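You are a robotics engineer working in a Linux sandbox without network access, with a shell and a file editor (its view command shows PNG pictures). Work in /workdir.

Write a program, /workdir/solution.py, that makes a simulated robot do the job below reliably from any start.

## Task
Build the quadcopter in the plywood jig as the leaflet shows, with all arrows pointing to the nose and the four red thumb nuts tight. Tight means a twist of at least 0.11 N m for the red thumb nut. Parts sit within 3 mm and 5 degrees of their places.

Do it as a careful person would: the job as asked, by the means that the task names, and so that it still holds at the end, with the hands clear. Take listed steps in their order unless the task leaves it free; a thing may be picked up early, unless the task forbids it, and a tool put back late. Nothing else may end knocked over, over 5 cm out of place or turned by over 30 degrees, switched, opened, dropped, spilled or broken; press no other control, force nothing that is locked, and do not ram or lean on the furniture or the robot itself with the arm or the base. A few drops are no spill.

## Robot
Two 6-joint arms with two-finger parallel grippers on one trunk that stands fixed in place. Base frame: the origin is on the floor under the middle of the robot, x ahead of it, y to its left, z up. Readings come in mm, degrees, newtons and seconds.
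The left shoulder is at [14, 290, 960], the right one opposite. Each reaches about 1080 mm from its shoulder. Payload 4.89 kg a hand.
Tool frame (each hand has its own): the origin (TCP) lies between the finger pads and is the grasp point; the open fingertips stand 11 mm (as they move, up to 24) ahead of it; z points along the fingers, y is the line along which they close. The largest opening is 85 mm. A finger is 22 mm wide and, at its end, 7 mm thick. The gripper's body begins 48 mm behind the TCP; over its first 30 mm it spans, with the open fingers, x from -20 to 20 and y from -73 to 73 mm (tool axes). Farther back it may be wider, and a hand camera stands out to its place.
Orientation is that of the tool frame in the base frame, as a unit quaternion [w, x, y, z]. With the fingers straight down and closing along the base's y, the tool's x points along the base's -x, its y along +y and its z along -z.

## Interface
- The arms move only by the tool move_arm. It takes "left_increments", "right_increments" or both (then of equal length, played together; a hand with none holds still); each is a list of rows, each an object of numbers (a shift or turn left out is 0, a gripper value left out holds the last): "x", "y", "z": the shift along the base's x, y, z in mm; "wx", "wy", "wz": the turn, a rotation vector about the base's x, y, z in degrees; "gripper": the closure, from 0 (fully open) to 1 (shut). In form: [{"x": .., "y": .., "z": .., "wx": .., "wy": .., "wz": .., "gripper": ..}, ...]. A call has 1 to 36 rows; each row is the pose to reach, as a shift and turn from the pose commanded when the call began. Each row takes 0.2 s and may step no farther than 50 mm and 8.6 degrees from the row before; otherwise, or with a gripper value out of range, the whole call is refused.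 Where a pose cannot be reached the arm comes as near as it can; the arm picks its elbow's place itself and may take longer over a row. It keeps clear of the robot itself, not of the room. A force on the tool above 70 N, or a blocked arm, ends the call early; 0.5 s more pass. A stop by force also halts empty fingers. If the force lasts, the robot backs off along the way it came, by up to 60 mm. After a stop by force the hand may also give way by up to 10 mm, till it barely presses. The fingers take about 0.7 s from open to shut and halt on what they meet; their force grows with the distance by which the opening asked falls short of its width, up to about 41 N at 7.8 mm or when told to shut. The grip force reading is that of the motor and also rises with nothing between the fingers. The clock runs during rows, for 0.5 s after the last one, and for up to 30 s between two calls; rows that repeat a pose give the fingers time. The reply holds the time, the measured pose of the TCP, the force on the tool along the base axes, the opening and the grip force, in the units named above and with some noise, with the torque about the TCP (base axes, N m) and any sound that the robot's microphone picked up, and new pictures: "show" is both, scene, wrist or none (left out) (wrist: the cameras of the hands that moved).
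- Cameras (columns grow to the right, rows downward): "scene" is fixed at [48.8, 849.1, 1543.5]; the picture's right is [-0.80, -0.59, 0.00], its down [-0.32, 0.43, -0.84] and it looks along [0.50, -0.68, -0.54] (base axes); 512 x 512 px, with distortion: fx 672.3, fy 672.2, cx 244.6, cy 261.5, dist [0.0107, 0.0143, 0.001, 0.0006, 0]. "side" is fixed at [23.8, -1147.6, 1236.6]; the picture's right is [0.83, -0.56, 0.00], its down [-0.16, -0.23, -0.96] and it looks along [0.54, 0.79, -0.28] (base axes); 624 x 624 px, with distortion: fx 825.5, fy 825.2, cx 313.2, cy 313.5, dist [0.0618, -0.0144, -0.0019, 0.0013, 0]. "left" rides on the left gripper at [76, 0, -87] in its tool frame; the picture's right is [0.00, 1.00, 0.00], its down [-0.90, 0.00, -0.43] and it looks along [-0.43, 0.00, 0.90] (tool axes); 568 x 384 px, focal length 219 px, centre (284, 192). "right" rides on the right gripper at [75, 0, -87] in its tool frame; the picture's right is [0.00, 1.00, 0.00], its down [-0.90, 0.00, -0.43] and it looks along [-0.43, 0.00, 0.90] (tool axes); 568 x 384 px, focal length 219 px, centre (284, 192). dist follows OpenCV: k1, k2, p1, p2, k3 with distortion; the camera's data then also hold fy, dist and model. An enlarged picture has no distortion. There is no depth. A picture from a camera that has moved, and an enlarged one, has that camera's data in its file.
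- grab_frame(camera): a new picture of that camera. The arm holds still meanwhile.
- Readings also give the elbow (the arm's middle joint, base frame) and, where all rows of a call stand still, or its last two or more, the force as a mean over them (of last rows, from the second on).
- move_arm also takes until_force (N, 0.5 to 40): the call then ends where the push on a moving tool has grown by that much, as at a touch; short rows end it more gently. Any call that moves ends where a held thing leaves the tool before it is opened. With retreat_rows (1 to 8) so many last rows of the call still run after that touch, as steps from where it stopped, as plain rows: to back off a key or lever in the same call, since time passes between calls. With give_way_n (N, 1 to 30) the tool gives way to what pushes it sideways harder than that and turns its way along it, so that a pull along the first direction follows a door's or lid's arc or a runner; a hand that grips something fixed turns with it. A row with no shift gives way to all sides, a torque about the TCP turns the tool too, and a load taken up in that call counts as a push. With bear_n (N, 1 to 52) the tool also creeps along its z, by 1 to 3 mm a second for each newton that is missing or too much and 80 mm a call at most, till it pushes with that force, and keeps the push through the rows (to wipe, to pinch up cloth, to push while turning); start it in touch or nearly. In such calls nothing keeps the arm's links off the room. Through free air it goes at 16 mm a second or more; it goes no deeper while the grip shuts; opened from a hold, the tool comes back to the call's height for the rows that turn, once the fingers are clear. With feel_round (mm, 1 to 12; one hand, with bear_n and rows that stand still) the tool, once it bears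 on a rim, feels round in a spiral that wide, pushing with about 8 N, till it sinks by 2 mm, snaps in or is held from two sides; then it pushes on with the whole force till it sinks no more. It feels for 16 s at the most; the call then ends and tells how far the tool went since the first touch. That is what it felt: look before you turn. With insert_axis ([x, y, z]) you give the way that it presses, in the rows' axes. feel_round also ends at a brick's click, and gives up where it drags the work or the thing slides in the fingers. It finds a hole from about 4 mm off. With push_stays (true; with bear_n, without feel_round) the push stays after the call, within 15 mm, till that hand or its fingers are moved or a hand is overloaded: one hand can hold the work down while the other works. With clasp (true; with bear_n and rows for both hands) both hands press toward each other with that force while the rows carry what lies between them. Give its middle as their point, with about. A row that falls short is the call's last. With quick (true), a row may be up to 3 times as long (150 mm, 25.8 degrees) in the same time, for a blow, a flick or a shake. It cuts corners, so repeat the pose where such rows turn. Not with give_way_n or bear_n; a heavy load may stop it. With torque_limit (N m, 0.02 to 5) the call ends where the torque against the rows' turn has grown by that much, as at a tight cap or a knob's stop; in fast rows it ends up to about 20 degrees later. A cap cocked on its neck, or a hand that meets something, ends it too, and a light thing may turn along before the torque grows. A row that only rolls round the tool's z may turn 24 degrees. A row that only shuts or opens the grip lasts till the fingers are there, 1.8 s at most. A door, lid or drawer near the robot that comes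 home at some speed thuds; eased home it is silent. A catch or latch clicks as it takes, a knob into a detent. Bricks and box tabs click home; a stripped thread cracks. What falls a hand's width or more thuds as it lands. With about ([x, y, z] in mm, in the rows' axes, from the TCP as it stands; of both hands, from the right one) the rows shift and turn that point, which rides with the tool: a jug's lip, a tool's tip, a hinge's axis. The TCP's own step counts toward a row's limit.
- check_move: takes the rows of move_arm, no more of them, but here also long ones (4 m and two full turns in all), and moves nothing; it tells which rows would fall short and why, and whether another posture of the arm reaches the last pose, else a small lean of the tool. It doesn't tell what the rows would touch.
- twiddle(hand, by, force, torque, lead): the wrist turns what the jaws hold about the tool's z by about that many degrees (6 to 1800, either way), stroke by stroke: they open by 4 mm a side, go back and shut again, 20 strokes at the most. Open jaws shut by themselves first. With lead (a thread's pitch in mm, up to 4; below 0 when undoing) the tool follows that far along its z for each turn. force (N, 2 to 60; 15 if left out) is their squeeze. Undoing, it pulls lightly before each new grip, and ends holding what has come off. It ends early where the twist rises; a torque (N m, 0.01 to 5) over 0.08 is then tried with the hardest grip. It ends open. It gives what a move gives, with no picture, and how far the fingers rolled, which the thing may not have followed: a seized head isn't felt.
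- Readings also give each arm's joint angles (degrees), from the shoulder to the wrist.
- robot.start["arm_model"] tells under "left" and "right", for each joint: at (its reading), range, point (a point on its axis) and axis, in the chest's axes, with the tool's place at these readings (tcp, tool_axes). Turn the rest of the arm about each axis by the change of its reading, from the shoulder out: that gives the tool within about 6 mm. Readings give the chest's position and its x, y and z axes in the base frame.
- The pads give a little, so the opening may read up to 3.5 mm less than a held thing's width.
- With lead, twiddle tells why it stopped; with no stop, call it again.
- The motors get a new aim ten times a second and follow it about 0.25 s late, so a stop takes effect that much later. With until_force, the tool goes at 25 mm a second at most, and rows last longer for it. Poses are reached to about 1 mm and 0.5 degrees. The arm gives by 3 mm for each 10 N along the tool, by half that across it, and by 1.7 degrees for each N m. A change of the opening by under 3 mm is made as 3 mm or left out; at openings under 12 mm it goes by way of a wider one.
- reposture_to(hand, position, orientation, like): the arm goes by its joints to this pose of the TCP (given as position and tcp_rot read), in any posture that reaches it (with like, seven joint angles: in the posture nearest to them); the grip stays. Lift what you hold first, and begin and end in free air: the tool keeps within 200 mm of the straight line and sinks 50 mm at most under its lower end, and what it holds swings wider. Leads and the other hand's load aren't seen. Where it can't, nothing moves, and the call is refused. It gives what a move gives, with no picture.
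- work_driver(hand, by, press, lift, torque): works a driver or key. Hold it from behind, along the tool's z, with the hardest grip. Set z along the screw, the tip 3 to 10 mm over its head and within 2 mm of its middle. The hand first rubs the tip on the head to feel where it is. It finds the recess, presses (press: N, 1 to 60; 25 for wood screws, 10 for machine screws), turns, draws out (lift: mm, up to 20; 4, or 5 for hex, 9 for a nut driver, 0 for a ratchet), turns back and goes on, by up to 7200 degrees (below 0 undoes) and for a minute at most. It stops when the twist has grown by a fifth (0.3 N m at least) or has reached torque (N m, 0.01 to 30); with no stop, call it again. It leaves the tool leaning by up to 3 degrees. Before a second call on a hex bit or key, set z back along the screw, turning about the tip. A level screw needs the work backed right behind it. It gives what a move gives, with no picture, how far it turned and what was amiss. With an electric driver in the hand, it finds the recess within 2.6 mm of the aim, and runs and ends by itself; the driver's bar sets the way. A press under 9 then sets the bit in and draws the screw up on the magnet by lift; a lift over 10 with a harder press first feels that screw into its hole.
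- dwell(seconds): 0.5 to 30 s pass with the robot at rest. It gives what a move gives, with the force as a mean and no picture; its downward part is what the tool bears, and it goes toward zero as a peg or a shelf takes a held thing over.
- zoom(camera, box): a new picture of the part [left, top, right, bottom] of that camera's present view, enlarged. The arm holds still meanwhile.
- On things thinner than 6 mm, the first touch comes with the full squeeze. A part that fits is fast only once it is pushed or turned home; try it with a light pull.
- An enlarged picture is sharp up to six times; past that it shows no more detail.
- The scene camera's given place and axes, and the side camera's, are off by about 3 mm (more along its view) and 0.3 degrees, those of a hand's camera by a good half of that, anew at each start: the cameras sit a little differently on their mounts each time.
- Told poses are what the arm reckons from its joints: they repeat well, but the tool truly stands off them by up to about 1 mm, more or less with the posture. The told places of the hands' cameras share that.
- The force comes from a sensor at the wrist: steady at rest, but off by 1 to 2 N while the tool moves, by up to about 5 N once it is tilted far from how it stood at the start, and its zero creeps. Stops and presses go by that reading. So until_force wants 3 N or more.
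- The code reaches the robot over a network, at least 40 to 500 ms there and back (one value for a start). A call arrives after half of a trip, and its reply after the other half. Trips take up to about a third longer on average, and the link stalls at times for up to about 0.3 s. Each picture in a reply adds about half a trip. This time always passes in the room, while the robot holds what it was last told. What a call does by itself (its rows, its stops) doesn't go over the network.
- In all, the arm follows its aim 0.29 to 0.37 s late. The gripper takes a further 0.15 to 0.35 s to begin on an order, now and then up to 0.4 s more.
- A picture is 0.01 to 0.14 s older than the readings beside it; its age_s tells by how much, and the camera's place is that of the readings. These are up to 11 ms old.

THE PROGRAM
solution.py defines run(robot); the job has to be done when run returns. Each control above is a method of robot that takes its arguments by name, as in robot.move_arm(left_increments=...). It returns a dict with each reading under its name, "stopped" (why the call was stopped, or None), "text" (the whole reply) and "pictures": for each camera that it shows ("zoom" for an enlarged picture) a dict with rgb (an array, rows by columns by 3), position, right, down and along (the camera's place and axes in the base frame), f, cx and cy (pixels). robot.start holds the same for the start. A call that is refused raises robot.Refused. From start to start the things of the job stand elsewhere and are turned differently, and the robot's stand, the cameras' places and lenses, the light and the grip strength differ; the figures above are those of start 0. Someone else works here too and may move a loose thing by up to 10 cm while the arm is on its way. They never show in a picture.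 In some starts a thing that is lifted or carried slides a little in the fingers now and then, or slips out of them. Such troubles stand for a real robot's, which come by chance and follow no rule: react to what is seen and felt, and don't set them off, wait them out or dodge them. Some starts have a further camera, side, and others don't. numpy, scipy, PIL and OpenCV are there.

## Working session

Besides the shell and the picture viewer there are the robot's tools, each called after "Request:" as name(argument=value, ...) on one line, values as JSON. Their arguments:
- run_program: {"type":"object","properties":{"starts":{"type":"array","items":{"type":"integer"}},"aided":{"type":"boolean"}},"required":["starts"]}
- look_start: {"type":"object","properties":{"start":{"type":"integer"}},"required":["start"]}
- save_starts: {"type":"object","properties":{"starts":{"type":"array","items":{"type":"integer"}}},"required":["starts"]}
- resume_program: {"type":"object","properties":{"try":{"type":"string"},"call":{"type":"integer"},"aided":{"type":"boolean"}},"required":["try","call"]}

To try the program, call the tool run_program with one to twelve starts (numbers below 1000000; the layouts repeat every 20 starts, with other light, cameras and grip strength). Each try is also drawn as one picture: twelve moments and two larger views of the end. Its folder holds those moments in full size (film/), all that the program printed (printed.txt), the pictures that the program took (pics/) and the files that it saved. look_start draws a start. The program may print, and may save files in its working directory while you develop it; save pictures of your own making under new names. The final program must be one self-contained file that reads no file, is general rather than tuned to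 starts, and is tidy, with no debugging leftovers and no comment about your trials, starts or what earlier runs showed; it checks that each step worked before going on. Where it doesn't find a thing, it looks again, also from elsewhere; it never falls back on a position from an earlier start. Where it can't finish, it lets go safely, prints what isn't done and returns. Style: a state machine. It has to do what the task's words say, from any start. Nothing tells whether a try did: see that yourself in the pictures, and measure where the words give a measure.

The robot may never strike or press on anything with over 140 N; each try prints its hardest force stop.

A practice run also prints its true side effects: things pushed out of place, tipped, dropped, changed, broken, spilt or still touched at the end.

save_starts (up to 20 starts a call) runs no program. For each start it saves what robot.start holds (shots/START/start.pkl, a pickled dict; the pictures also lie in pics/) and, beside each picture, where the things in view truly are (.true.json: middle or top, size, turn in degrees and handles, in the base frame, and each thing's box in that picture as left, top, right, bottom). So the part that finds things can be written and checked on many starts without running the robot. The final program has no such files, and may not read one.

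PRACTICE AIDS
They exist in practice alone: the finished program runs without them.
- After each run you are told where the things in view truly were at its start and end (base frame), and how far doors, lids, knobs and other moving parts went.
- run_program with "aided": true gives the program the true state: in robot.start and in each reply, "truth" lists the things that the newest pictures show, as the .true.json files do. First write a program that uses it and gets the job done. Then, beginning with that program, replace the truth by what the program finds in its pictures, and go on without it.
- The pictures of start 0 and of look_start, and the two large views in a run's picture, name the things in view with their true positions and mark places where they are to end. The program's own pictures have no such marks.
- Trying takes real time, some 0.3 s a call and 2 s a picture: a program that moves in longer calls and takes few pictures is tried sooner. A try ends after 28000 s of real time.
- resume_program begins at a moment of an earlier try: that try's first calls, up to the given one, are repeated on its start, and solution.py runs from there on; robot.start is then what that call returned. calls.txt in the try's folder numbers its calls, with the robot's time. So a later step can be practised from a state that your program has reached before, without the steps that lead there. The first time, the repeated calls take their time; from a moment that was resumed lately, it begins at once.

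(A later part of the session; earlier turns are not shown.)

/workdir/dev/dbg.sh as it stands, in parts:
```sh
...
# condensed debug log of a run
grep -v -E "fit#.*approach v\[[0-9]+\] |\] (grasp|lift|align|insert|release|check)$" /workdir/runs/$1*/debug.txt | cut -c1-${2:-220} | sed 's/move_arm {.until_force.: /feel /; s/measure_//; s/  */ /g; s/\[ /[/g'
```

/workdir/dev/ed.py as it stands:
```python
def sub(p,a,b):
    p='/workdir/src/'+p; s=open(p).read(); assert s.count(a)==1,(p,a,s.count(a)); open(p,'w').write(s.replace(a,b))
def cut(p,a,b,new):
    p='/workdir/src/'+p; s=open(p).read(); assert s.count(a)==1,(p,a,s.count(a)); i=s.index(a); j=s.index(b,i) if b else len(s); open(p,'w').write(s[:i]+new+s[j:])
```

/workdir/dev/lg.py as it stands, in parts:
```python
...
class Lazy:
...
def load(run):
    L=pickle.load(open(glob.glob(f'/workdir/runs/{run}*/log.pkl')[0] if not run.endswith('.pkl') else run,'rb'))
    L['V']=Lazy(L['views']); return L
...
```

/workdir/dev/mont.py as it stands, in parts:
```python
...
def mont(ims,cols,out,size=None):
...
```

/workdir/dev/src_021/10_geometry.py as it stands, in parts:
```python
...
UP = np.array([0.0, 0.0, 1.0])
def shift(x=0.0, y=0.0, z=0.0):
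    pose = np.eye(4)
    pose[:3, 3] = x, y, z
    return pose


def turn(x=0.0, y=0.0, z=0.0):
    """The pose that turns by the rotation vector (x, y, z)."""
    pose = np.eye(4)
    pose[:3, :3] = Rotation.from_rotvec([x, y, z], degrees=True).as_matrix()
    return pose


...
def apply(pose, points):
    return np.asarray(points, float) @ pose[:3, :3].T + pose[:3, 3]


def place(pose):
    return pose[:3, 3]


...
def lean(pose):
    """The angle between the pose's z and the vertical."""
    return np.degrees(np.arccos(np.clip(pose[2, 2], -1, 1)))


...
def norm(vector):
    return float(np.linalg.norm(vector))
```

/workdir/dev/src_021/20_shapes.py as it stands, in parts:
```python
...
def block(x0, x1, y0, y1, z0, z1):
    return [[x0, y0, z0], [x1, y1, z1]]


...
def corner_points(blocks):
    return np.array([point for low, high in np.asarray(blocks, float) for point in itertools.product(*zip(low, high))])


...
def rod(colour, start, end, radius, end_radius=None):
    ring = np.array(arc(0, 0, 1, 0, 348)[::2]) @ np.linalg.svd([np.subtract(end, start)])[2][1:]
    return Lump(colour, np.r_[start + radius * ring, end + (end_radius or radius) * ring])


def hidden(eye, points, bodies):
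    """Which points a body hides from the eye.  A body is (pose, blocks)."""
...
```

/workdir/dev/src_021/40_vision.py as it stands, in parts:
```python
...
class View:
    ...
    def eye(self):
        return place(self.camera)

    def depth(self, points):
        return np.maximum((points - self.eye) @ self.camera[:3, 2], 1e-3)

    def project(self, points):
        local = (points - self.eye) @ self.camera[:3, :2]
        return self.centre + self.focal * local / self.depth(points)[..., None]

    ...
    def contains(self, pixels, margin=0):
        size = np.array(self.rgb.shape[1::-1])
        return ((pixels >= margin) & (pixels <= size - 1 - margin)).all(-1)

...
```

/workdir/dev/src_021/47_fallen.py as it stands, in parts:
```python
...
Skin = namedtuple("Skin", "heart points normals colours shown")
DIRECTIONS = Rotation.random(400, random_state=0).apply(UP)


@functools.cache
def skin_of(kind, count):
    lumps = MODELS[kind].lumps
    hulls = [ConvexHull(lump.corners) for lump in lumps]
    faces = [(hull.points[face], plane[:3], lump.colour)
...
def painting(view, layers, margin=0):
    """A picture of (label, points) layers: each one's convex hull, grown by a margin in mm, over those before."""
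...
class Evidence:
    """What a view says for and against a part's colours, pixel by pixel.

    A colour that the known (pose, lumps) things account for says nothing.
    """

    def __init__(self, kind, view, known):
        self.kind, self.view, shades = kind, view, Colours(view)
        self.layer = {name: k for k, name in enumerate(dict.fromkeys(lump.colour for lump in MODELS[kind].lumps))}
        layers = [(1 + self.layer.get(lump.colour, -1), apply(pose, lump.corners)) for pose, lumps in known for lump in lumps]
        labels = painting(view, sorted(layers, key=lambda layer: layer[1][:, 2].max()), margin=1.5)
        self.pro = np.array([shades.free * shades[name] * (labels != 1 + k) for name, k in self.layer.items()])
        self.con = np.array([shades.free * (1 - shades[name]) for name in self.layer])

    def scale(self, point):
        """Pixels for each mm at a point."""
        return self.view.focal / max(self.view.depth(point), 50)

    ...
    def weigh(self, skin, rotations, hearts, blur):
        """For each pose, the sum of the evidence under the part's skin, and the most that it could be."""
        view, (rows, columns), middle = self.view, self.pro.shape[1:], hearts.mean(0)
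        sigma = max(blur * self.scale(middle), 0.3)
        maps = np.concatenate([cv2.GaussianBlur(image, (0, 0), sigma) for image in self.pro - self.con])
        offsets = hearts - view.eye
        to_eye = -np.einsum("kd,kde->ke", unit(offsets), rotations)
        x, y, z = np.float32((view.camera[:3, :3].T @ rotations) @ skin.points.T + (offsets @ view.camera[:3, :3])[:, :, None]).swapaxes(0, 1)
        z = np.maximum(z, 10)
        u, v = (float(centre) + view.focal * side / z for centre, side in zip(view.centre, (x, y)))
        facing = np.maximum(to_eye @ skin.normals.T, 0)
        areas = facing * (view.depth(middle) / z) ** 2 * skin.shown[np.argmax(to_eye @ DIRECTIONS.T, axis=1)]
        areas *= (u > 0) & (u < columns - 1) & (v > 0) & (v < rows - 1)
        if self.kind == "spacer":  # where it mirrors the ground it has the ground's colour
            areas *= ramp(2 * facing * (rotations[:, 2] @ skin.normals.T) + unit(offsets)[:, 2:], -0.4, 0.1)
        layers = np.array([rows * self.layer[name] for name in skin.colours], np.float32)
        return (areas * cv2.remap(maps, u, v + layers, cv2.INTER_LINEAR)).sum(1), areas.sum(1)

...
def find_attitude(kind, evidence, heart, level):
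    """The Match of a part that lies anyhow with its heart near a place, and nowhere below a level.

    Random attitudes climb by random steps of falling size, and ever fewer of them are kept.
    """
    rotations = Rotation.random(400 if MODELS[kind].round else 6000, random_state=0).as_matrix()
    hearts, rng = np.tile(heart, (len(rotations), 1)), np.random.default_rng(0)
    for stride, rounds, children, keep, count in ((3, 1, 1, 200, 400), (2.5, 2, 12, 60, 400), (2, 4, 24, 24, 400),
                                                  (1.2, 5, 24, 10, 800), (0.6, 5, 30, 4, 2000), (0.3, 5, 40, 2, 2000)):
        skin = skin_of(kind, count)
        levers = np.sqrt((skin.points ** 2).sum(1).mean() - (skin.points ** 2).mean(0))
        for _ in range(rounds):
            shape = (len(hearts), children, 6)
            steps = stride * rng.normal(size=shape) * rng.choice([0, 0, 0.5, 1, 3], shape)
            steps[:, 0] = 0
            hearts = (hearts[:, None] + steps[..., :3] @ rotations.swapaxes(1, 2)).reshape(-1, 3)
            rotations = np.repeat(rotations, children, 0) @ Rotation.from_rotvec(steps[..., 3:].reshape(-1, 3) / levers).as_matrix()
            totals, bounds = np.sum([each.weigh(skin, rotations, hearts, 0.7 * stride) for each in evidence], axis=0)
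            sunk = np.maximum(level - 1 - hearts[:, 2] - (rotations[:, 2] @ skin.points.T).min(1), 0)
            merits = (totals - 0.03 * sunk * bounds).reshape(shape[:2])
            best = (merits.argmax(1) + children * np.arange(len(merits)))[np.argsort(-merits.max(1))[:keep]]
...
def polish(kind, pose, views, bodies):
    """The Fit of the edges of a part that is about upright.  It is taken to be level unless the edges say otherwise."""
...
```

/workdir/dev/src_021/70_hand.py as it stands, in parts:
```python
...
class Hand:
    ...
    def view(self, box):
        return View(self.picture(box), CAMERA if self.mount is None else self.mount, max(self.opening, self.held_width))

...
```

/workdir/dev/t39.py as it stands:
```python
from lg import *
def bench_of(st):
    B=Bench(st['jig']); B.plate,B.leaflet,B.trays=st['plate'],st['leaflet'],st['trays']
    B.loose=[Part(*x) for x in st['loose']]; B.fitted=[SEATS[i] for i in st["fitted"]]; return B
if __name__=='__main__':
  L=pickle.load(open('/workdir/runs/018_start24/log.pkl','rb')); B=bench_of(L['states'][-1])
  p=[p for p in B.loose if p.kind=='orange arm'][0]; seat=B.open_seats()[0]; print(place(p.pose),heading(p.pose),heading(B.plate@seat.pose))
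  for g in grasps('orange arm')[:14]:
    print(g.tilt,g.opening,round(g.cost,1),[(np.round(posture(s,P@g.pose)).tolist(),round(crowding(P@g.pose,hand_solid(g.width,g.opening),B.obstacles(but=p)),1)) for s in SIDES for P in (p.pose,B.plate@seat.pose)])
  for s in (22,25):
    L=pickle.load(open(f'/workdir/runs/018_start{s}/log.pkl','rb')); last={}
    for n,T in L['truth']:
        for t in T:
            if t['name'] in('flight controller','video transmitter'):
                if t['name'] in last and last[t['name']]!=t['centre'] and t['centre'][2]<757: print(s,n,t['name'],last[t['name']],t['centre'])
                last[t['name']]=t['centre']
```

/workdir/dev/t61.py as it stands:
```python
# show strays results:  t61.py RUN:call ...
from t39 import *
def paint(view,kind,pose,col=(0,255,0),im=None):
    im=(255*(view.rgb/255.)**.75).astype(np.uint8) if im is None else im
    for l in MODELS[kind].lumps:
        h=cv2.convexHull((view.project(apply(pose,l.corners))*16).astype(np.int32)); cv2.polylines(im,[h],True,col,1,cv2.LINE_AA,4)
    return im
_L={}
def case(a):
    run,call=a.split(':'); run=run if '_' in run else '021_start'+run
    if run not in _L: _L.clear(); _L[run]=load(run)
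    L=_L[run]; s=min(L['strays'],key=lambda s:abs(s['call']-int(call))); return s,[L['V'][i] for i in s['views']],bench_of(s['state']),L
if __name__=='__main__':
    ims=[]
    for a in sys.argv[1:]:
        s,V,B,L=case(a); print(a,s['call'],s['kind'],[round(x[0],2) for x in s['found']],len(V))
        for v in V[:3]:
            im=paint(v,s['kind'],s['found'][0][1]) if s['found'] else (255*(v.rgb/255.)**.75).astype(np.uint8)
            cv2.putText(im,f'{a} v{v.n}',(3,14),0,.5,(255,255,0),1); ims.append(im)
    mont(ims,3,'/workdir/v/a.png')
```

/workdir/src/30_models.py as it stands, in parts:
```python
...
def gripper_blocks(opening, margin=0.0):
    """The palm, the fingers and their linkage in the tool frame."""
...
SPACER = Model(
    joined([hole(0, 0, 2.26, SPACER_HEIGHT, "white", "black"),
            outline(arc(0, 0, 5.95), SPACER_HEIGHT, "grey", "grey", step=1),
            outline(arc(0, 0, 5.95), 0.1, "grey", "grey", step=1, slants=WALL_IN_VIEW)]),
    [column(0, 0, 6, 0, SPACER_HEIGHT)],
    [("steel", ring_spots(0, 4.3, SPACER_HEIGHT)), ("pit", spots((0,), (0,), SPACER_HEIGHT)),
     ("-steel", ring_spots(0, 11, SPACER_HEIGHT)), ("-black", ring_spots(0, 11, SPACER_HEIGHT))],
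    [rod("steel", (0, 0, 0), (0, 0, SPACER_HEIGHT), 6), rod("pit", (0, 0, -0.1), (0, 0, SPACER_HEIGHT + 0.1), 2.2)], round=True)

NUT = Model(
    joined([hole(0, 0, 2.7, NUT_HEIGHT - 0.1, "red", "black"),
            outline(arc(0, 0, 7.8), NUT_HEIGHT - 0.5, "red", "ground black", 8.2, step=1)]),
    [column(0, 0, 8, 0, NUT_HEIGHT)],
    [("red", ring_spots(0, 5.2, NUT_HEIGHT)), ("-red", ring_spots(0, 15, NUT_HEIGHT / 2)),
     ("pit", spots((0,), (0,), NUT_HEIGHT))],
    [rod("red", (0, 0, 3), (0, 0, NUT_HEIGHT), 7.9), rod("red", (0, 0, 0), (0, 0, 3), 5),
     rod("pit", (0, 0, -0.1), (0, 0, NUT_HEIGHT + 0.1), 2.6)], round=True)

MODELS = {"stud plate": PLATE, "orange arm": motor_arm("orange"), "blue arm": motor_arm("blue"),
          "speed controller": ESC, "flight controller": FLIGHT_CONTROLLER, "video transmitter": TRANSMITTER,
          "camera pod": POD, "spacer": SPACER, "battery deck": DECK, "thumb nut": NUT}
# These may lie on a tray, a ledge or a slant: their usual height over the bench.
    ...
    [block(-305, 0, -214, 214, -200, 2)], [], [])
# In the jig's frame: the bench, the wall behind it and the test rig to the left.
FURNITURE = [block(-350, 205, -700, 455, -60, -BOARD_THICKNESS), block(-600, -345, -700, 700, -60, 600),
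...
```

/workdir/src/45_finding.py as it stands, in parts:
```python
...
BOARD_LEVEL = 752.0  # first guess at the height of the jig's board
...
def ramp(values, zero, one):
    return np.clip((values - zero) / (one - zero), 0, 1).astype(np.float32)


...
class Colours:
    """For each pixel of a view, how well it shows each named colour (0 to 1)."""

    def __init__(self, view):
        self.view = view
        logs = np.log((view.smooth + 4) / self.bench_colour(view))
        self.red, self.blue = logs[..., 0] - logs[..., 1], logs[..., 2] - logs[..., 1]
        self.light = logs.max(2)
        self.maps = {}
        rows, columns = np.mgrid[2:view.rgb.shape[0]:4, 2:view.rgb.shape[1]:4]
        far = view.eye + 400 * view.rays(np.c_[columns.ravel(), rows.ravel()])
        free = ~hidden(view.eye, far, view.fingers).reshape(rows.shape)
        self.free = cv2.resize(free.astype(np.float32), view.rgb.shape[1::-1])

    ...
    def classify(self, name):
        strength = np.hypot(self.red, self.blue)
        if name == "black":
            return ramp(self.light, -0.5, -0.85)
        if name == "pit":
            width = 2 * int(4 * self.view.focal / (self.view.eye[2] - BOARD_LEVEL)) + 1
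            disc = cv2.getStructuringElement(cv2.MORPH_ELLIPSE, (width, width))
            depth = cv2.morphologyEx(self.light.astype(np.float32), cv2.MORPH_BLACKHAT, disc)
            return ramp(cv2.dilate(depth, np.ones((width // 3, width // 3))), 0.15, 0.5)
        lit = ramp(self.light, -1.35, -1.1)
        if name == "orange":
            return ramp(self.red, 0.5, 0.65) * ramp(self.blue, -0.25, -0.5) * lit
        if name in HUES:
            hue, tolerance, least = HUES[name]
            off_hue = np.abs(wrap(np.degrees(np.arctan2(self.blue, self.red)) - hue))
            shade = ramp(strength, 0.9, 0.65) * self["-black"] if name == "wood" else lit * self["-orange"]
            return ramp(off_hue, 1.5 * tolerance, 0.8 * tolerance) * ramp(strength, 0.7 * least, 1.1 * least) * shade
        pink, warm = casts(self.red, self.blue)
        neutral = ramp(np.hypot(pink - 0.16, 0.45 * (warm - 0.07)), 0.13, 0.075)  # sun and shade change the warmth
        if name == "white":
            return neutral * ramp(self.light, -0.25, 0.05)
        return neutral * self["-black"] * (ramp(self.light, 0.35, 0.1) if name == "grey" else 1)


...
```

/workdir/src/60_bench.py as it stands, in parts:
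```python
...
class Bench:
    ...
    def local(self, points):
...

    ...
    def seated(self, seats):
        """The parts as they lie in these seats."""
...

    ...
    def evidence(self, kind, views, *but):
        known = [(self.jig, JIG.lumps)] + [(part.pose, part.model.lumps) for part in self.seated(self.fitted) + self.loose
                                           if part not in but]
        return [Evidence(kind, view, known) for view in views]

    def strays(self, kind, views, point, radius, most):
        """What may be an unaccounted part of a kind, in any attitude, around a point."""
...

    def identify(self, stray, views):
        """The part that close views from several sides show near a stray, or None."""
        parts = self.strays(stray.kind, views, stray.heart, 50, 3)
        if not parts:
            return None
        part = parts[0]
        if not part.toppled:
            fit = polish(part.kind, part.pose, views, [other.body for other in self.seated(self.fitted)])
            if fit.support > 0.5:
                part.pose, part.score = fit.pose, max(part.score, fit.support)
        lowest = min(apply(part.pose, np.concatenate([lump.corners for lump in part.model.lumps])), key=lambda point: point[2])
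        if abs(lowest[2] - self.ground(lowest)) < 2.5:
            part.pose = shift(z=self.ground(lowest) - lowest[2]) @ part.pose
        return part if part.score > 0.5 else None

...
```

```bash
cd /workdir/runs/021_start21; ls; sed -n '131,134p' calls.txt | cut -c1-300; ls pics | sed -n '1,3p'; cd /workdir/dev; cat > t66.py <<'P'
# show the view of a plan with the fingers drawn at the grasp:  RUN:call
from t61 import *
ims=[]
for a in sys.argv[1:]:
    s,V,B,L=case(a); call=int(a.split(':')[1]); q=min(L['plans'],key=lambda q:abs(q['call']-call))
    n=next(i for i,d in enumerate(L['views']) if d['call']>q['call'])
    for v in (L['V'][n-3],L['V'][n-1],L['V'][n]):
        im=paint(v,q['kind'],q['start'])
        for b in gripper_blocks(q['opening'])[2:4]:
            cv2.polylines(im,[cv2.convexHull(v.project(apply(q['start']@q['grasp'],corner_points([b]))).astype(np.int32))],True,(255,0,255),1)
        ims.append(im)
    T=[(n,t) for n,TT in L['truth'] if q['call']<=n<q['call']+14 for t in TT if NAME.get(t['name'])==q['kind']]; last=None
    c=apply(q['start'],CENTRE[q['kind']]); print('start',c,'goal',apply(q['goal'],CENTRE[q['kind']]))
    for n,t in T:
        if norm(c-t['centre'])<40 and (t['centre'],t['tilt'])!=last: print('  ',n,t['centre'],t['tilt'],t['yaw']); last=(t['centre'],t['tilt'])
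mont(ims,3,'/workdir/v/a.png')
P
python t66.py 21:127 22:343
```

```text
calls.txt
debug.txt
film
film.png
log.pkl
pics
printed.txt
solution.py
131 273.3 s move_arm
132 275.1 s move_arm
133 276.7 s move_arm
134 279.3 s move_arm
000_left.json
000_left.png
000_right.json
start [621.41 309.64 753.45] goal [620.93 400.68 766.04]
   127 [622.0, 309.0, 754.0] 91 91.0
   133 [621.0, 309.0, 754.0] 91 91.0
start [754.66 -23.83 747.29] goal [769.98  40.78 757.57]
```

View /workdir/v/a.png

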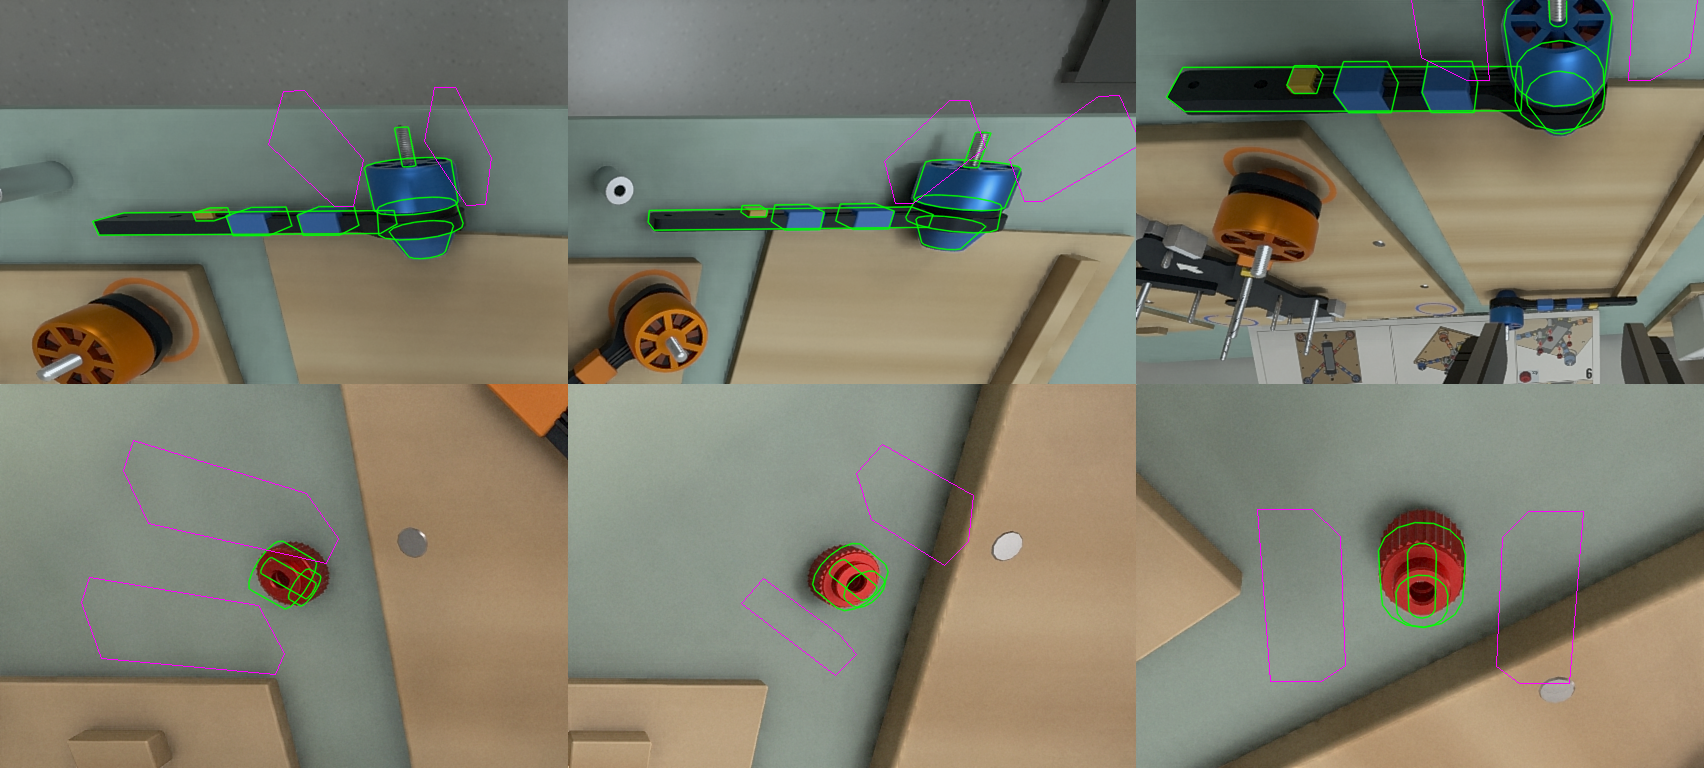

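```bash
cd /workdir/dev; cat > t67.py <<'P'
# collect identify cases of round parts
from t61 import *
C=[]
for r in (21,22,24,25,29,33):
    L=load(f'021_start{r}'); seen=[]
    for s in L['strays']:
        if s['radius']<100 and s['kind'] in('thumb nut','spacer') and s['found'] and s['found'][0][0]>.5:
            c=apply(s['found'][0][1],CENTRE[s['kind']])
            if any(norm(c-x)<10 for x in seen): continue
            seen.append(c); C.append(dict(run=r,s=s,views=[L['views'][i] for i in s['views']],c=c))
pickle.dump(C,open('round.pkl','wb'))
for kind in('thumb nut','spacer'):
    ims=[]
    for k,x in enumerate(C):
        if x['s']['kind']!=kind: continue
        V=Lazy(x['views'])
        for i in range(3):
            if i>=len(V): ims.append(np.zeros((150,150,3),np.uint8)); continue
            v=V[i]; p=v.project(x['c']); r=(15 if 'nut' in kind else 24)*v.focal/v.depth(x['c']); q=75/r
            im=cv2.warpAffine((255*(v.rgb/255.)**.6).astype(np.uint8),np.array([[q,0,75-q*p[0]],[0,q,75-q*p[1]]]),(150,150),flags=cv2.INTER_AREA)
            if not i: cv2.putText(im,f"{k} {x['run']}:{x['s']['call']} {lean(x['s']['found'][0][1]):.0f}",(3,14),0,.45,(255,255,0),1)
            if i==1: cv2.putText(im,f"{x['s']['found'][0][0]:.2f}",(3,14),0,.45,(255,255,0),1)
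            ims.append(im)
    mont(ims,9,f'/workdir/v/{kind[0]}.png')
P
python t67.py
```

```text
(no output)
```

View /workdir/v/t.png

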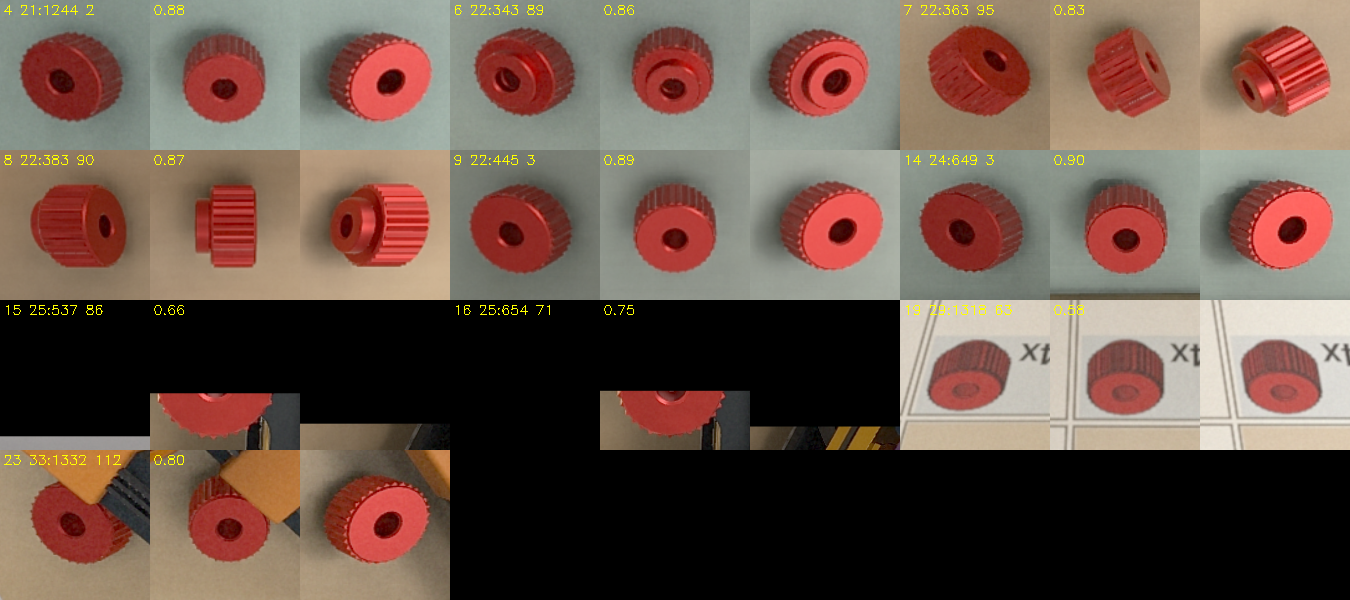

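View /workdir/v/s.png

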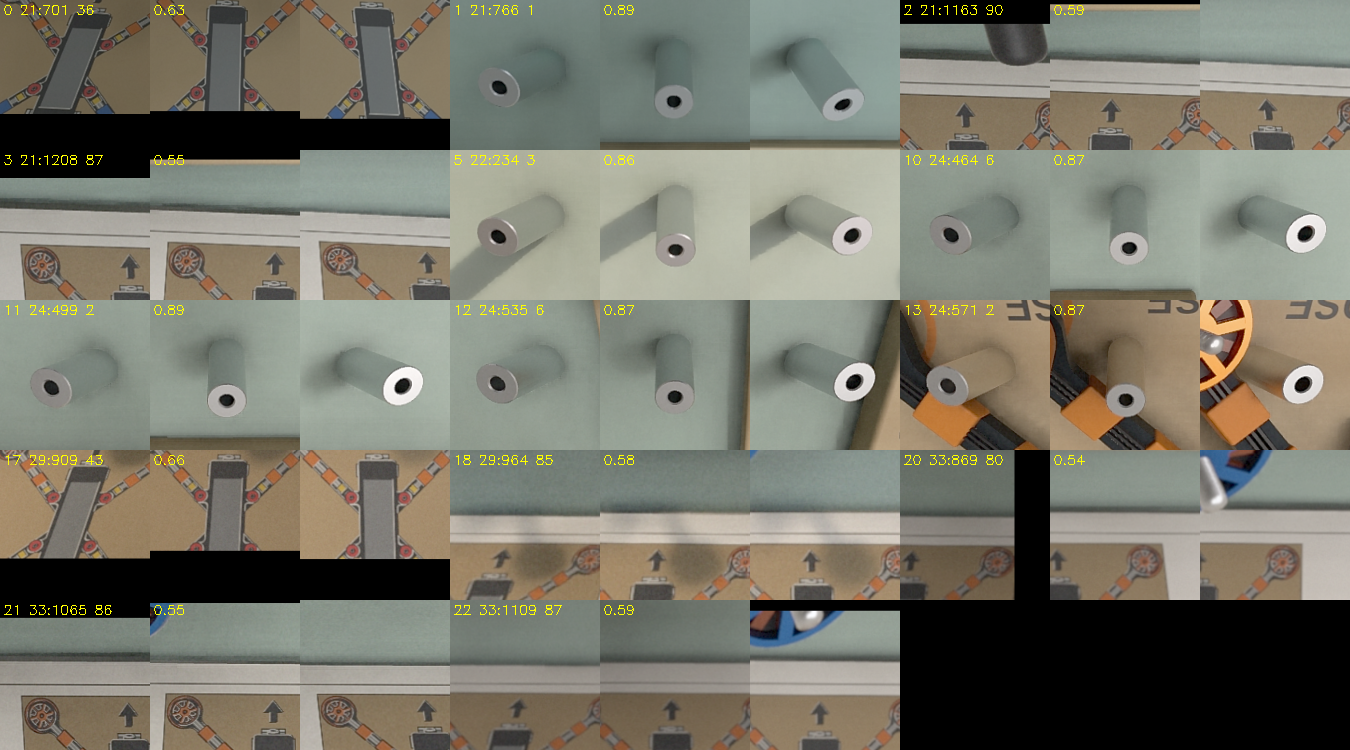

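```bash
cd /workdir/dev; python - <<'P'
from ed import *
sub('45_finding.py','''    """For each pixel of a view, how well it shows each named colour (0 to 1)."""

    def __init__(self, view):''','''    """For each pixel of a view, how well it shows each named colour (0 to 1), and whether it is free of fingers and bodies."""

    def __init__(self, view, bodies=()):''')
sub('45_finding.py','''view.eye + 400 * view.rays''','''view.eye + 900 * view.rays''')
sub('45_finding.py','''~hidden(view.eye, far, view.fingers)''','''~hidden(view.eye, far, [*view.fingers, *bodies])''')
cut('45_finding.py','''        if name == "pit":''','''        lit = ramp''','''        if name in ("bore", "pit"):  # a dark hole, and with its rim
            width = 2 * int(4 * self.view.focal / (self.view.eye[2] - BOARD_LEVEL)) + 1
            wide, narrow = (cv2.getStructuringElement(cv2.MORPH_ELLIPSE, (size, size)) for size in (width, width // 3 | 1))
            depth = cv2.morphologyEx(self.light.astype(np.float32), cv2.MORPH_BLACKHAT, wide)
            if name == "bore":
                return ramp(cv2.morphologyEx(depth, cv2.MORPH_OPEN, narrow), 0.3, 0.7)
            return ramp(cv2.dilate(depth, np.ones((width // 3, width // 3))), 0.15, 0.5)
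''')
sub('30_models.py','rod("pit", (0, 0, -0.1), (0, 0, SPACER','rod("bore", (0, 0, -0.1), (0, 0, SPACER')
sub('30_models.py','rod("pit", (0, 0, -0.1), (0, 0, NUT','rod("bore", (0, 0, -0.1), (0, 0, NUT')
sub('47_fallen.py','''    A colour that the known (pose, lumps) things account for says nothing.
    """

    def __init__(self, kind, view, known):
        self.kind, self.view, shades = kind, view, Colours(view)''','''    A colour that the known (pose, lumps) things account for says nothing for the part, and they may hide it.
    """

    def __init__(self, kind, shades, known):
        self.kind, self.view = kind, shades.view''')
cut('47_fallen.py','''        layers = [(1 + self.layer.get''','''    def scale(''','''        layers = [(2 + self.layer.get(lump.colour, -1), apply(pose, lump.corners)) for pose, lumps in known for lump in lumps]
        labels = painting(self.view, sorted(layers, key=lambda layer: layer[1][:, 2].max()), margin=1.5)
        self.pro = np.array([shades.free * shades[name] * (labels != 2 + k) for name, k in self.layer.items()])
        self.con = np.array([shades.free * (1 - shades[name]) * np.float32(np.where(labels, 0.4, 1)) for name in self.layer])

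''')
sub('47_fallen.py','''        layers = np.array([rows * self.layer''','''        areas *= np.where(skin.colours == "bore", 6, 1)
        layers = np.array([rows * self.layer''')
sub('60_bench.py','''        return [Evidence(kind, view, known) for view in views]''','''        return [Evidence(kind, Colours(view, [(self.leaflet, [LEAFLET_SHEET])]), known) for view in views]''')
sub('30_models.py','''# In the jig's frame: the bench, the wall''','''LEAFLET_SHEET = block(-305, 3, -215, 215, -1, 1)
# In the jig's frame: the bench, the wall''')
P
cat > t68.py <<'P'
from t61 import *
C=pickle.load(open('round.pkl','rb'))
for k,x in enumerate(C):
    if sys.argv[1:] and str(k) not in sys.argv[1:]: continue
    s=x['s']; B=bench_of(s['state']); V=Lazy(x['views']); V=[V[i] for i in range(len(V))]
    P=B.strays(s['kind'],V,s['point'],s['radius'],3)
    print(k,s['kind'],f"was {s['found'][0][0]:.2f}/{lean(s['found'][0][1]):.0f}",[f'{p.score:.2f}/{lean(p.pose):.0f} {B.local(p.middle).round()}' for p in P[:2]])
P
python t68.py
```

```text
0 spacer was 0.63/36 []
1 spacer was 0.89/1 ['0.71/17 [ 32. 267.   2.]', '0.71/13 [ 30. 273.   2.]']
2 spacer was 0.59/90 []
3 spacer was 0.55/87 ['0.28/32 [-118.   -2.   12.]']
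4 thumb nut was 0.88/2 ['0.74/2 [ 94. 243.  -6.]', '0.36/80 [113. 284.  -4.]']
5 spacer was 0.86/3 ['0.80/4 [131. 248.   1.]']
6 thumb nut was 0.86/89 ['0.55/20 [ 32. 155.  -8.]']
7 thumb nut was 0.83/95 ['0.42/117 [10. 84.  9.]']
8 thumb nut was 0.87/90 ['0.40/72 [-15. -91.  10.]']
9 thumb nut was 0.89/3 ['0.73/2 [162. -10.  -5.]']
10 spacer was 0.87/6 ['0.86/5 [ 166. -106.    2.]']
11 spacer was 0.89/2 ['0.84/14 [164. -10.   2.]']
12 spacer was 0.87/6 ['0.85/5 [ 62. 155.   2.]']
13 spacer was 0.87/2 ['0.84/8 [89. 67. 14.]']
14 thumb nut was 0.90/3 ['0.81/1 [148.  61.  -6.]']
15 thumb nut was 0.66/86 ['0.33/90 [-31.  35.  51.]']
16 thumb nut was 0.75/71 ['0.77/94 [16. 29.  4.]', '0.38/78 [-30.  32.  53.]']
17 spacer was 0.66/43 []
18 spacer was 0.58/85 []
19 thumb nut was 0.58/63 []
20 spacer was 0.54/80 []
21 spacer was 0.55/86 []
22 spacer was 0.59/87 []
23 thumb nut was 0.80/112 ['0.54/8 [64. 86.  5.]']
```

```bash
cd /workdir/dev; cat > t69.py <<'P'
from t61 import *
C=pickle.load(open('round.pkl','rb')); ims=[]
for k in map(int,sys.argv[1:]):
    x=C[k]; s=x['s']; B=bench_of(s['state']); V=Lazy(x['views']); V=[V[i] for i in range(len(V))]
    P=B.strays(s['kind'],V,s['point'],s['radius'],3); c=P[0].middle
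    for mode in (0,1):
      for v in V:
        p=v.project(c); r=15*v.focal/v.depth(c); q=100/r; sh=Colours(v)
        src=paint(v,s['kind'],P[0].pose) if not mode else (255*np.dstack([sh['red'],sh['bore'],ramp(sh.light,0,-2)])).astype(np.uint8)
        ims.append(cv2.warpAffine(src,np.array([[q,0,100-q*p[0]],[0,q,100-q*p[1]]]),(200,200),flags=cv2.INTER_AREA))
mont(ims,6,'/workdir/v/a.png')
P
python t69.py 4 6 7 8 16
```

```text
(no output)
```

View /workdir/v/a.png

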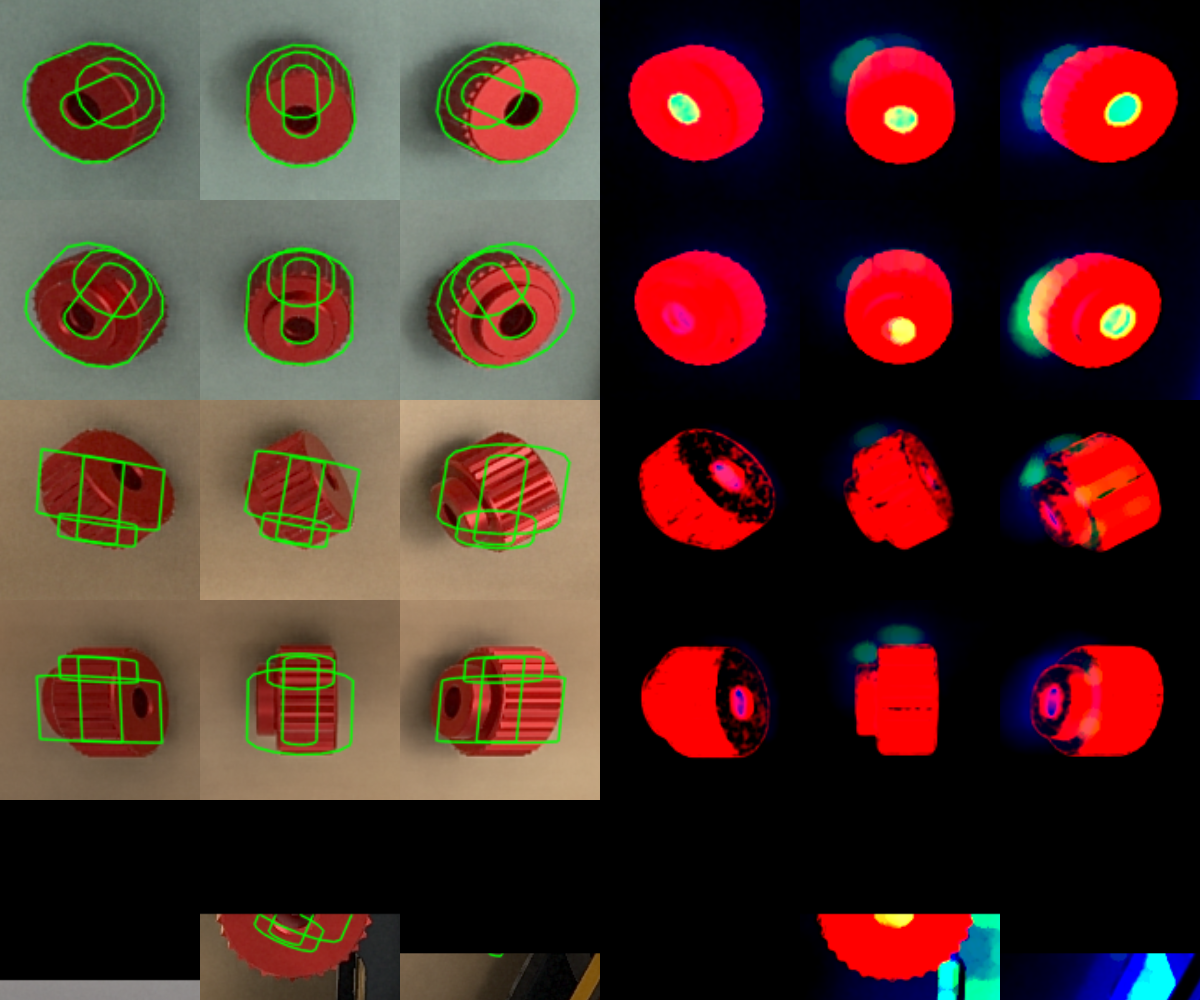

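```bash
cd /workdir/dev; python - <<'P'
from ed import *
sub('45_finding.py','''            return ramp(self.red, 0.5, 0.65) * ramp(self.blue, -0.25, -0.5) * lit''','''            return ramp(self.red, 0.5, 0.65) * ramp(self.blue / np.maximum(self.red, 0.1), -0.45, -0.65) * lit''')
cut('45_finding.py','''        if name in ("bore", "pit")''','''        lit = ramp''','''        if name == "pit":
            width = 2 * int(4 * self.view.focal / (self.view.eye[2] - BOARD_LEVEL)) + 1
            disc = cv2.getStructuringElement(cv2.MORPH_ELLIPSE, (width, width))
            depth = cv2.morphologyEx(self.light.astype(np.float32), cv2.MORPH_BLACKHAT, disc)
            return ramp(cv2.dilate(depth, np.ones((width // 3, width // 3))), 0.15, 0.5)
''')
sub('30_models.py','rod("bore", (0, 0, -0.1), (0, 0, SPACER','rod("pit", (0, 0, -0.1), (0, 0, SPACER')
sub('30_models.py','rod("bore", (0, 0, -0.1), (0, 0, NUT','rod("pit", (0, 0, -0.1), (0, 0, NUT')
sub('47_fallen.py','''        areas *= np.where(skin.colours == "bore", 6, 1)
''','')
P
cat > t70.py <<'P'
# merit as a function of the nut's axis
from t61 import *
from scipy.optimize import minimize
C=pickle.load(open('round.pkl','rb'))
for k in map(int,sys.argv[1:]):
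    x=C[k]; s=x['s']; B=bench_of(s['state']); V=Lazy(x['views']); V=[V[i] for i in range(len(V))]; kind=s['kind']
    ev=B.evidence(kind,V); skin=skin_of(kind,2000); h=apply(s['found'][0][1],skin.heart)
    R=np.array([(turn(z=a)@turn(x=l))[:3,:3] for l in range(0,181,15) for a in range(0,360,15)]); H=np.tile(h,(len(R),1)); rng=np.random.default_rng(0)
    for st in (1,1,.6,.6,.4,.3,.3,.2):
        c=(H[:,None]+st*rng.normal(size=(len(H),6,3))*(np.arange(6)>0)[:,None]).reshape(-1,3)
        t,b=np.sum([e.weigh(skin,np.repeat(R,6,0),c,.2) for e in ev],0); t=t.reshape(-1,6); H=c.reshape(-1,6,3)[np.arange(len(H)),t.argmax(1)]
    print(k,t.max(1).reshape(13,-1).max(1).round(), 'bound',b.max().round())
P
python t70.py 4 6 7 8 23; python t68.py 4 6 7 8 23 16
```

```text
4 [1003.  983.  926.  862.  826.  850.  894.  883.  836.  820.  871.  966.  987.] bound 1129.0
6 [973. 963. 955. 926. 923. 938. 928. 918. 908. 907. 928. 980. 994.] bound 1138.0
7 [713. 737. 755. 763. 786. 810. 862. 805. 791. 765. 753. 736. 728.] bound 1139.0
8 [710. 728. 748. 752. 743. 833. 874. 836. 750. 760. 749. 723. 714.] bound 1137.0
23 [790. 785. 765. 729. 717. 756. 781. 792. 781. 736. 738. 778. 786.] bound 1133.0
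4 thumb nut was 0.88/2 ['0.88/2 [ 94. 243.  -6.]', '0.43/91 [114. 284.  -4.]']
6 thumb nut was 0.86/89 ['0.86/89 [ 31. 155.  -7.]']
7 thumb nut was 0.83/95 ['0.82/92 [10. 85.  7.]']
8 thumb nut was 0.87/90 ['0.87/90 [-15. -91.   9.]']
16 thumb nut was 0.75/71 ['0.68/89 [17. 29.  7.]', '0.50/74 [-31.  32.  56.]']
23 thumb nut was 0.80/112 ['0.80/104 [63. 88.  8.]']
```

```bash
cd /workdir/dev; python - <<'P'
from ed import *
cut('47_fallen.py','''    rotations = Rotation.random(400 if''','''        for _ in range(rounds):''','''    rotations = Rotation.random(300 if MODELS[kind].round else 6000, random_state=0).as_matrix()
    hearts, rng = np.tile(heart, (len(rotations), 1)), np.random.default_rng(0)
    for stride, rounds, children, keep, count in ROUND_CLIMB if MODELS[kind].round else CLIMB:
        skin = skin_of(kind, count)
        levers = np.sqrt((skin.points ** 2).sum(1).mean() - (skin.points ** 2).mean(0))
        levers = np.maximum(levers, 20 * stride * MODELS[kind].round)
''')
sub('47_fallen.py','''.apply(UP)

''','''.apply(UP)
# The stages of a search: step size, rounds, trials for each candidate, candidates kept and points on the skin.
CLIMB = ((3, 1, 1, 200, 400), (2.5, 2, 12, 60, 400), (2, 4, 24, 24, 400), (1.2, 5, 24, 10, 800), (0.6, 5, 30, 4, 2000),
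         (0.3, 5, 40, 2, 2000))
ROUND_CLIMB = ((3, 2, 8, 300, 200), (1.2, 3, 6, 200, 400), (0.6, 3, 8, 50, 800), (0.4, 4, 16, 10, 2000), (0.3, 5, 30, 2, 2000))

''')
sub('47_fallen.py','''        levers = np.sqrt((skin.points ** 2).sum(1).mean() - (skin.points ** 2).mean(0))
        levers = np.maximum(levers, 20 * stride * MODELS[kind].round)
''','''        levers = np.sqrt((skin.points ** 2).sum(1).mean() - (skin.points ** 2).mean(0)) + 15 * stride * MODELS[kind].round
''')
P
cat > t68.py <<'P'
from t61 import *
C=pickle.load(open('round.pkl','rb'))
for k,x in enumerate(C):
    if sys.argv[1:] and str(k) not in sys.argv[1:]: continue
    s=x['s']; B=bench_of(s['state']); V=Lazy(x['views']); V=[V[i] for i in range(len(V))]; t=time.time()
    P=B.strays(s['kind'],V,s['point'],s['radius'],3); t=time.time()-t; e=''
    if P:
        up=shift(*P[0].middle)@shift(z=-6 if 'nut' in s['kind'] else -15); f=polish(s['kind'],up,V,[o.body for o in B.seated(B.fitted)]); e=f'upright {f.support:.2f} lean {lean(f.pose):.0f} {B.local(place(f.pose))}'
    print(k,s['kind'],f"was {s['found'][0][0]:.2f}/{lean(s['found'][0][1]):.0f}",[f'{p.score:.2f}/{lean(p.pose):.0f} {B.local(p.middle).round()}' for p in P[:2]],e,f'{t:.0f}s')
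P
python t68.py 1 4 5 6 7 8 9 10 11 13 14 15 16 23
```

```text
1 spacer was 0.89/1 ['0.85/10 [ 31. 273.   2.]', '0.84/16 [ 30. 273.   2.]'] upright 0.17 lean 0 [ 30.47 273.99 -13.64] 3s
4 thumb nut was 0.88/2 ['0.88/2 [ 94. 243.  -6.]', '0.44/88 [113. 285.  -4.]'] upright 0.90 lean 0 [ 94.05 243.21 -12.4 ] 4s
5 spacer was 0.86/3 ['0.85/7 [130. 250.   1.]'] upright 0.88 lean 0 [131.77 249.12 -13.65] 4s
6 thumb nut was 0.86/89 ['0.88/179 [ 31. 155.  -7.]'] upright 0.78 lean 0 [ 30.69 155.18 -16.02] 3s
7 thumb nut was 0.83/95 ['0.82/90 [10. 85.  7.]'] upright 0.54 lean 0 [11.23 83.6  -0.32] 2s
8 thumb nut was 0.87/90 ['0.87/93 [-15. -91.   8.]'] upright 0.47 lean 0 [-15.51 -91.79   1.03] 2s
9 thumb nut was 0.89/3 ['0.89/5 [162. -10.  -5.]'] upright 0.79 lean 0 [162.24 -10.39 -10.43] 3s
10 spacer was 0.87/6 ['0.89/4 [ 167. -108.    2.]'] upright 0.84 lean 0 [ 167.15 -106.31  -13.3 ] 3s
11 spacer was 0.89/2 ['0.87/7 [163.  -7.   2.]'] upright 0.83 lean 0 [164.38  -6.59 -13.1 ] 3s
13 spacer was 0.87/2 ['0.86/5 [90. 68. 13.]'] upright 0.89 lean 0 [91.07 67.49 -1.6 ] 3s
14 thumb nut was 0.90/3 ['0.90/3 [148.  61.  -6.]'] upright 0.90 lean 0 [148.19  61.33 -12.41] 2s
15 thumb nut was 0.66/86 ['0.49/78 [-30.  32.  56.]', '0.43/170 [15. 29.  0.]'] upright 0.83 lean 0 [-31.76  33.03  49.88] 2s
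16 thumb nut was 0.75/71 ['0.75/87 [15. 29.  3.]', '0.49/78 [-31.  32.  56.]'] upright 0.00 lean 0 [15.47 28.68 -3.29] 2s
23 thumb nut was 0.80/112 ['0.83/113 [63. 88.  9.]'] upright 0.96 lean 0 [63.37 87.13 -0.27] 2s
```

```bash
cd /workdir/dev; python - <<'P'
from ed import *
sub('60_bench.py','''        parts = self.strays(stray.kind, views, stray.heart, 50, 3)
''','''        parts = [part for part in self.strays(stray.kind, views, stray.heart, 50, 3)
                 if sum(view.contains(view.project(part.heart), margin=10) for view in views) >= min(2, len(views))]
''')
P
awk -F'[][ ]+' '$2>=455 && $2<=552' ../runs/021_start21/debug.txt | grep -v "fit#\|stock\|strays" | sed 's/  */ /g' | cut -c1-250 | head -60; python t66.py 21:461 21:490 21:525
```

```text
[468 992] search_again
[468 992] search_fallen
[477 1008] identify 0.83 at [ 66. 185. -5.] lean 174 err [1. 0.9 2.7] true tilt 180
[477 1008] == speed controller to spot [-20. -95. 21.] left tilt 150 open 66 cost 9.1 score 0.83 [ 66. 185. -5.] Pinch(point=(-5, 0, 5), axis='x', width=52, deeper=2.0) lean 174>90 tool 24>60
[479 1018] attitude 0.87 v 197
[480 1020] grasp
[481 1024] move_arm {'until_force': 5} pos [718.4, -53.5, 764.5] F [-1.3, -0.9, 0.6] T [0.16, -0.1, 0.14] w 66.0 | 15
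[482 1026] width 53.2
[482 1026] lift
[483 1028] put_down
[484 1030] move_arm {} pos [726.9, -22.6, 862.5] F [-1.3, -0.4, 0.4] T [0.08, -0.13, 0.11] w 27.3 | stopped in row 6 (left hand): the held thing left the tool; the commanded pose is now the measured one 33
[484 1030] recover
[484 1030] search_fallen
[493 1042] identify 0.82 at [ 65. 182. -4.] lean 172 err [0.9 1.2 3.6] true tilt 180
[493 1042] == speed controller to spot [-20. -95. 21.] left tilt 150 open 66 cost 10.5 score 0.82 [ 65. 182. -4.] Pinch(point=(-5, 0, 5), axis='x', width=52, deeper=2.0) lean 172>90 tool 23>60
[495 1052] attitude 0.82 v 203
[496 1054] grasp
[497 1057] move_arm {'until_force': 5} pos [720.5, -51.5, 765.8] F [-1.4, -0.4, 0.8] T [0.09, -0.12, 0.1] w 66.0 | 15
[498 1060] width 53.7
[498 1060] lift
[499 1062] put_down
[501 1073] move_arm {'until_force': 4} pos [800.2, 237.1, 776.5] F [-2.4, -0.7, 0.3] T [0.02, -0.14, 0.37] w 53.7 | stopped in row 14 16
[501 1073] release
[503 1077] search_fallen
[512 1093] identify 0.65 at [-16. -90. 21.] lean 90 err [0.3 0.4 0.8] true tilt 90
[512 1093] == speed controller to spot [ 49. 176. -12.] left tilt 60 open 66 cost 6.2 score 0.65 [-16. -90. 21.] Pinch(point=(-5, 0, 5), axis='x', width=52, deeper=2.0) lean 90>0 tool 31>60
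[514 1102] attitude 0.48 v 209
[515 1104] grasp
[516 1108] move_arm {'until_force': 5} pos [799.8, 209.4, 782.0] F [-0.3, 0.6, 0.8] T [-0.12, -0.06, -0.01] w 66.4 | 15
[517 1111] width 53.2
[517 1111] lift
[518 1112] put_down
[521 1130] move_arm {'until_force': 4} pos [732.5, -56.7, 760.4] F [0.1, 0.6, 2.1] T [-0.17, 0.04, 0.01] w 53.2 | stopped in row 10 16
[521 1130] release
[523 1134] search_fallen
[533 1153] identify 0.88 at [ 46. 180. -7.] lean 0 err [0.2 0.2 0.7] true tilt 0
[533 1153] == speed controller to [0. 0. 8.5] left tilt 10 open 56 cost 9.8 score 0.88 [ 47. 180. -7.] Grip(yaw=180, x=0.0, width=42, tips=(2.5,), cost=0.0, deeper=0.0) lean 0>0 tool 10>10
[537 1161] grasp
[538 1165] move_arm {'until_force': 5} pos [734.9, -47.5, 766.7] F [-0.5, 0.1, 0.3] T [-0.04, -0.08, 0.03] w 56.3 | 14
[539 1168] width 42.9
[539 1168] lift
[541 1169] align
[547 1177] insert
[548 1184] move_arm {'until_force': 5} pos [786.0, 129.8, 795.6] F [0.3, 0.5, 0.9] T [-0.05, 0.01, 0.04] w 42.9 | stopped in row 28 30
[548 1184] SHORT speed controller [ 0. 0.1 0.74 0.02 -0.08 0.08] rise 24.0
[548 1184] release
[550 1188] check
[551 1188] judge
[551 1188] == flight controller to [ 0. 0. 19.5] left tilt 0 open 53 cost 6.0 score 0.95 [ 58. 268. -8.]
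start [719.03 -54.13 747.72] goal [800.07 220.15 773.47]
   477 [718.0, -55.0, 745.0] 180 144.0
   482 [718.0, -54.0, 746.0] 180 145.0
   483 [718.0, -54.0, 774.0] 180 145.0
   484 [719.0, -53.0, 745.0] 180 135.0
start [719.92 -51.82 748.61] goal [800.07 220.15 773.47]
   493 [719.0, -53.0, 745.0] 180 135.0
   498 [719.0, -52.0, 746.0] 180 136.0
   499 [719.0, -52.0, 775.0] 180 136.0
start [738.17 -49.79 745.74] goal [790.41 130.23 774.24]
   533 [738.0, -50.0, 745.0] 0 -136.0
   540 [738.0, -50.0, 775.0] 0 -136.0
```

```bash
cd /workdir/dev; show(){ awk -F'[][ ]+' -v a=$2 -v b=$3 '$2>=a && $2<=b' ../runs/$1/debug.txt | grep -v "stock\|strays" | sed 's/  */ /g; s/\[ /[/g; s/move_arm {.until_force.: /feel /' | cut -c1-${4:-170}; }; declare -f show > show.sh; show 021_start24 259 281 | grep -A30 "==" | head -36; echo; show 021_start33 283 319 | grep -A50 "==" | grep -v "\] [a-z_]*$" | head -50
```

```text
[281 500] == orange arm to [0. 0. 2.5] right tilt 0 open 28.2 cost 1.0 score 0.38 [127. -133. 19.]

[319 563] == orange arm to [0. 0. 2.5] left tilt 0 open 28.2 cost 0.9 score 0.37 [-25. -201. 23.]
```

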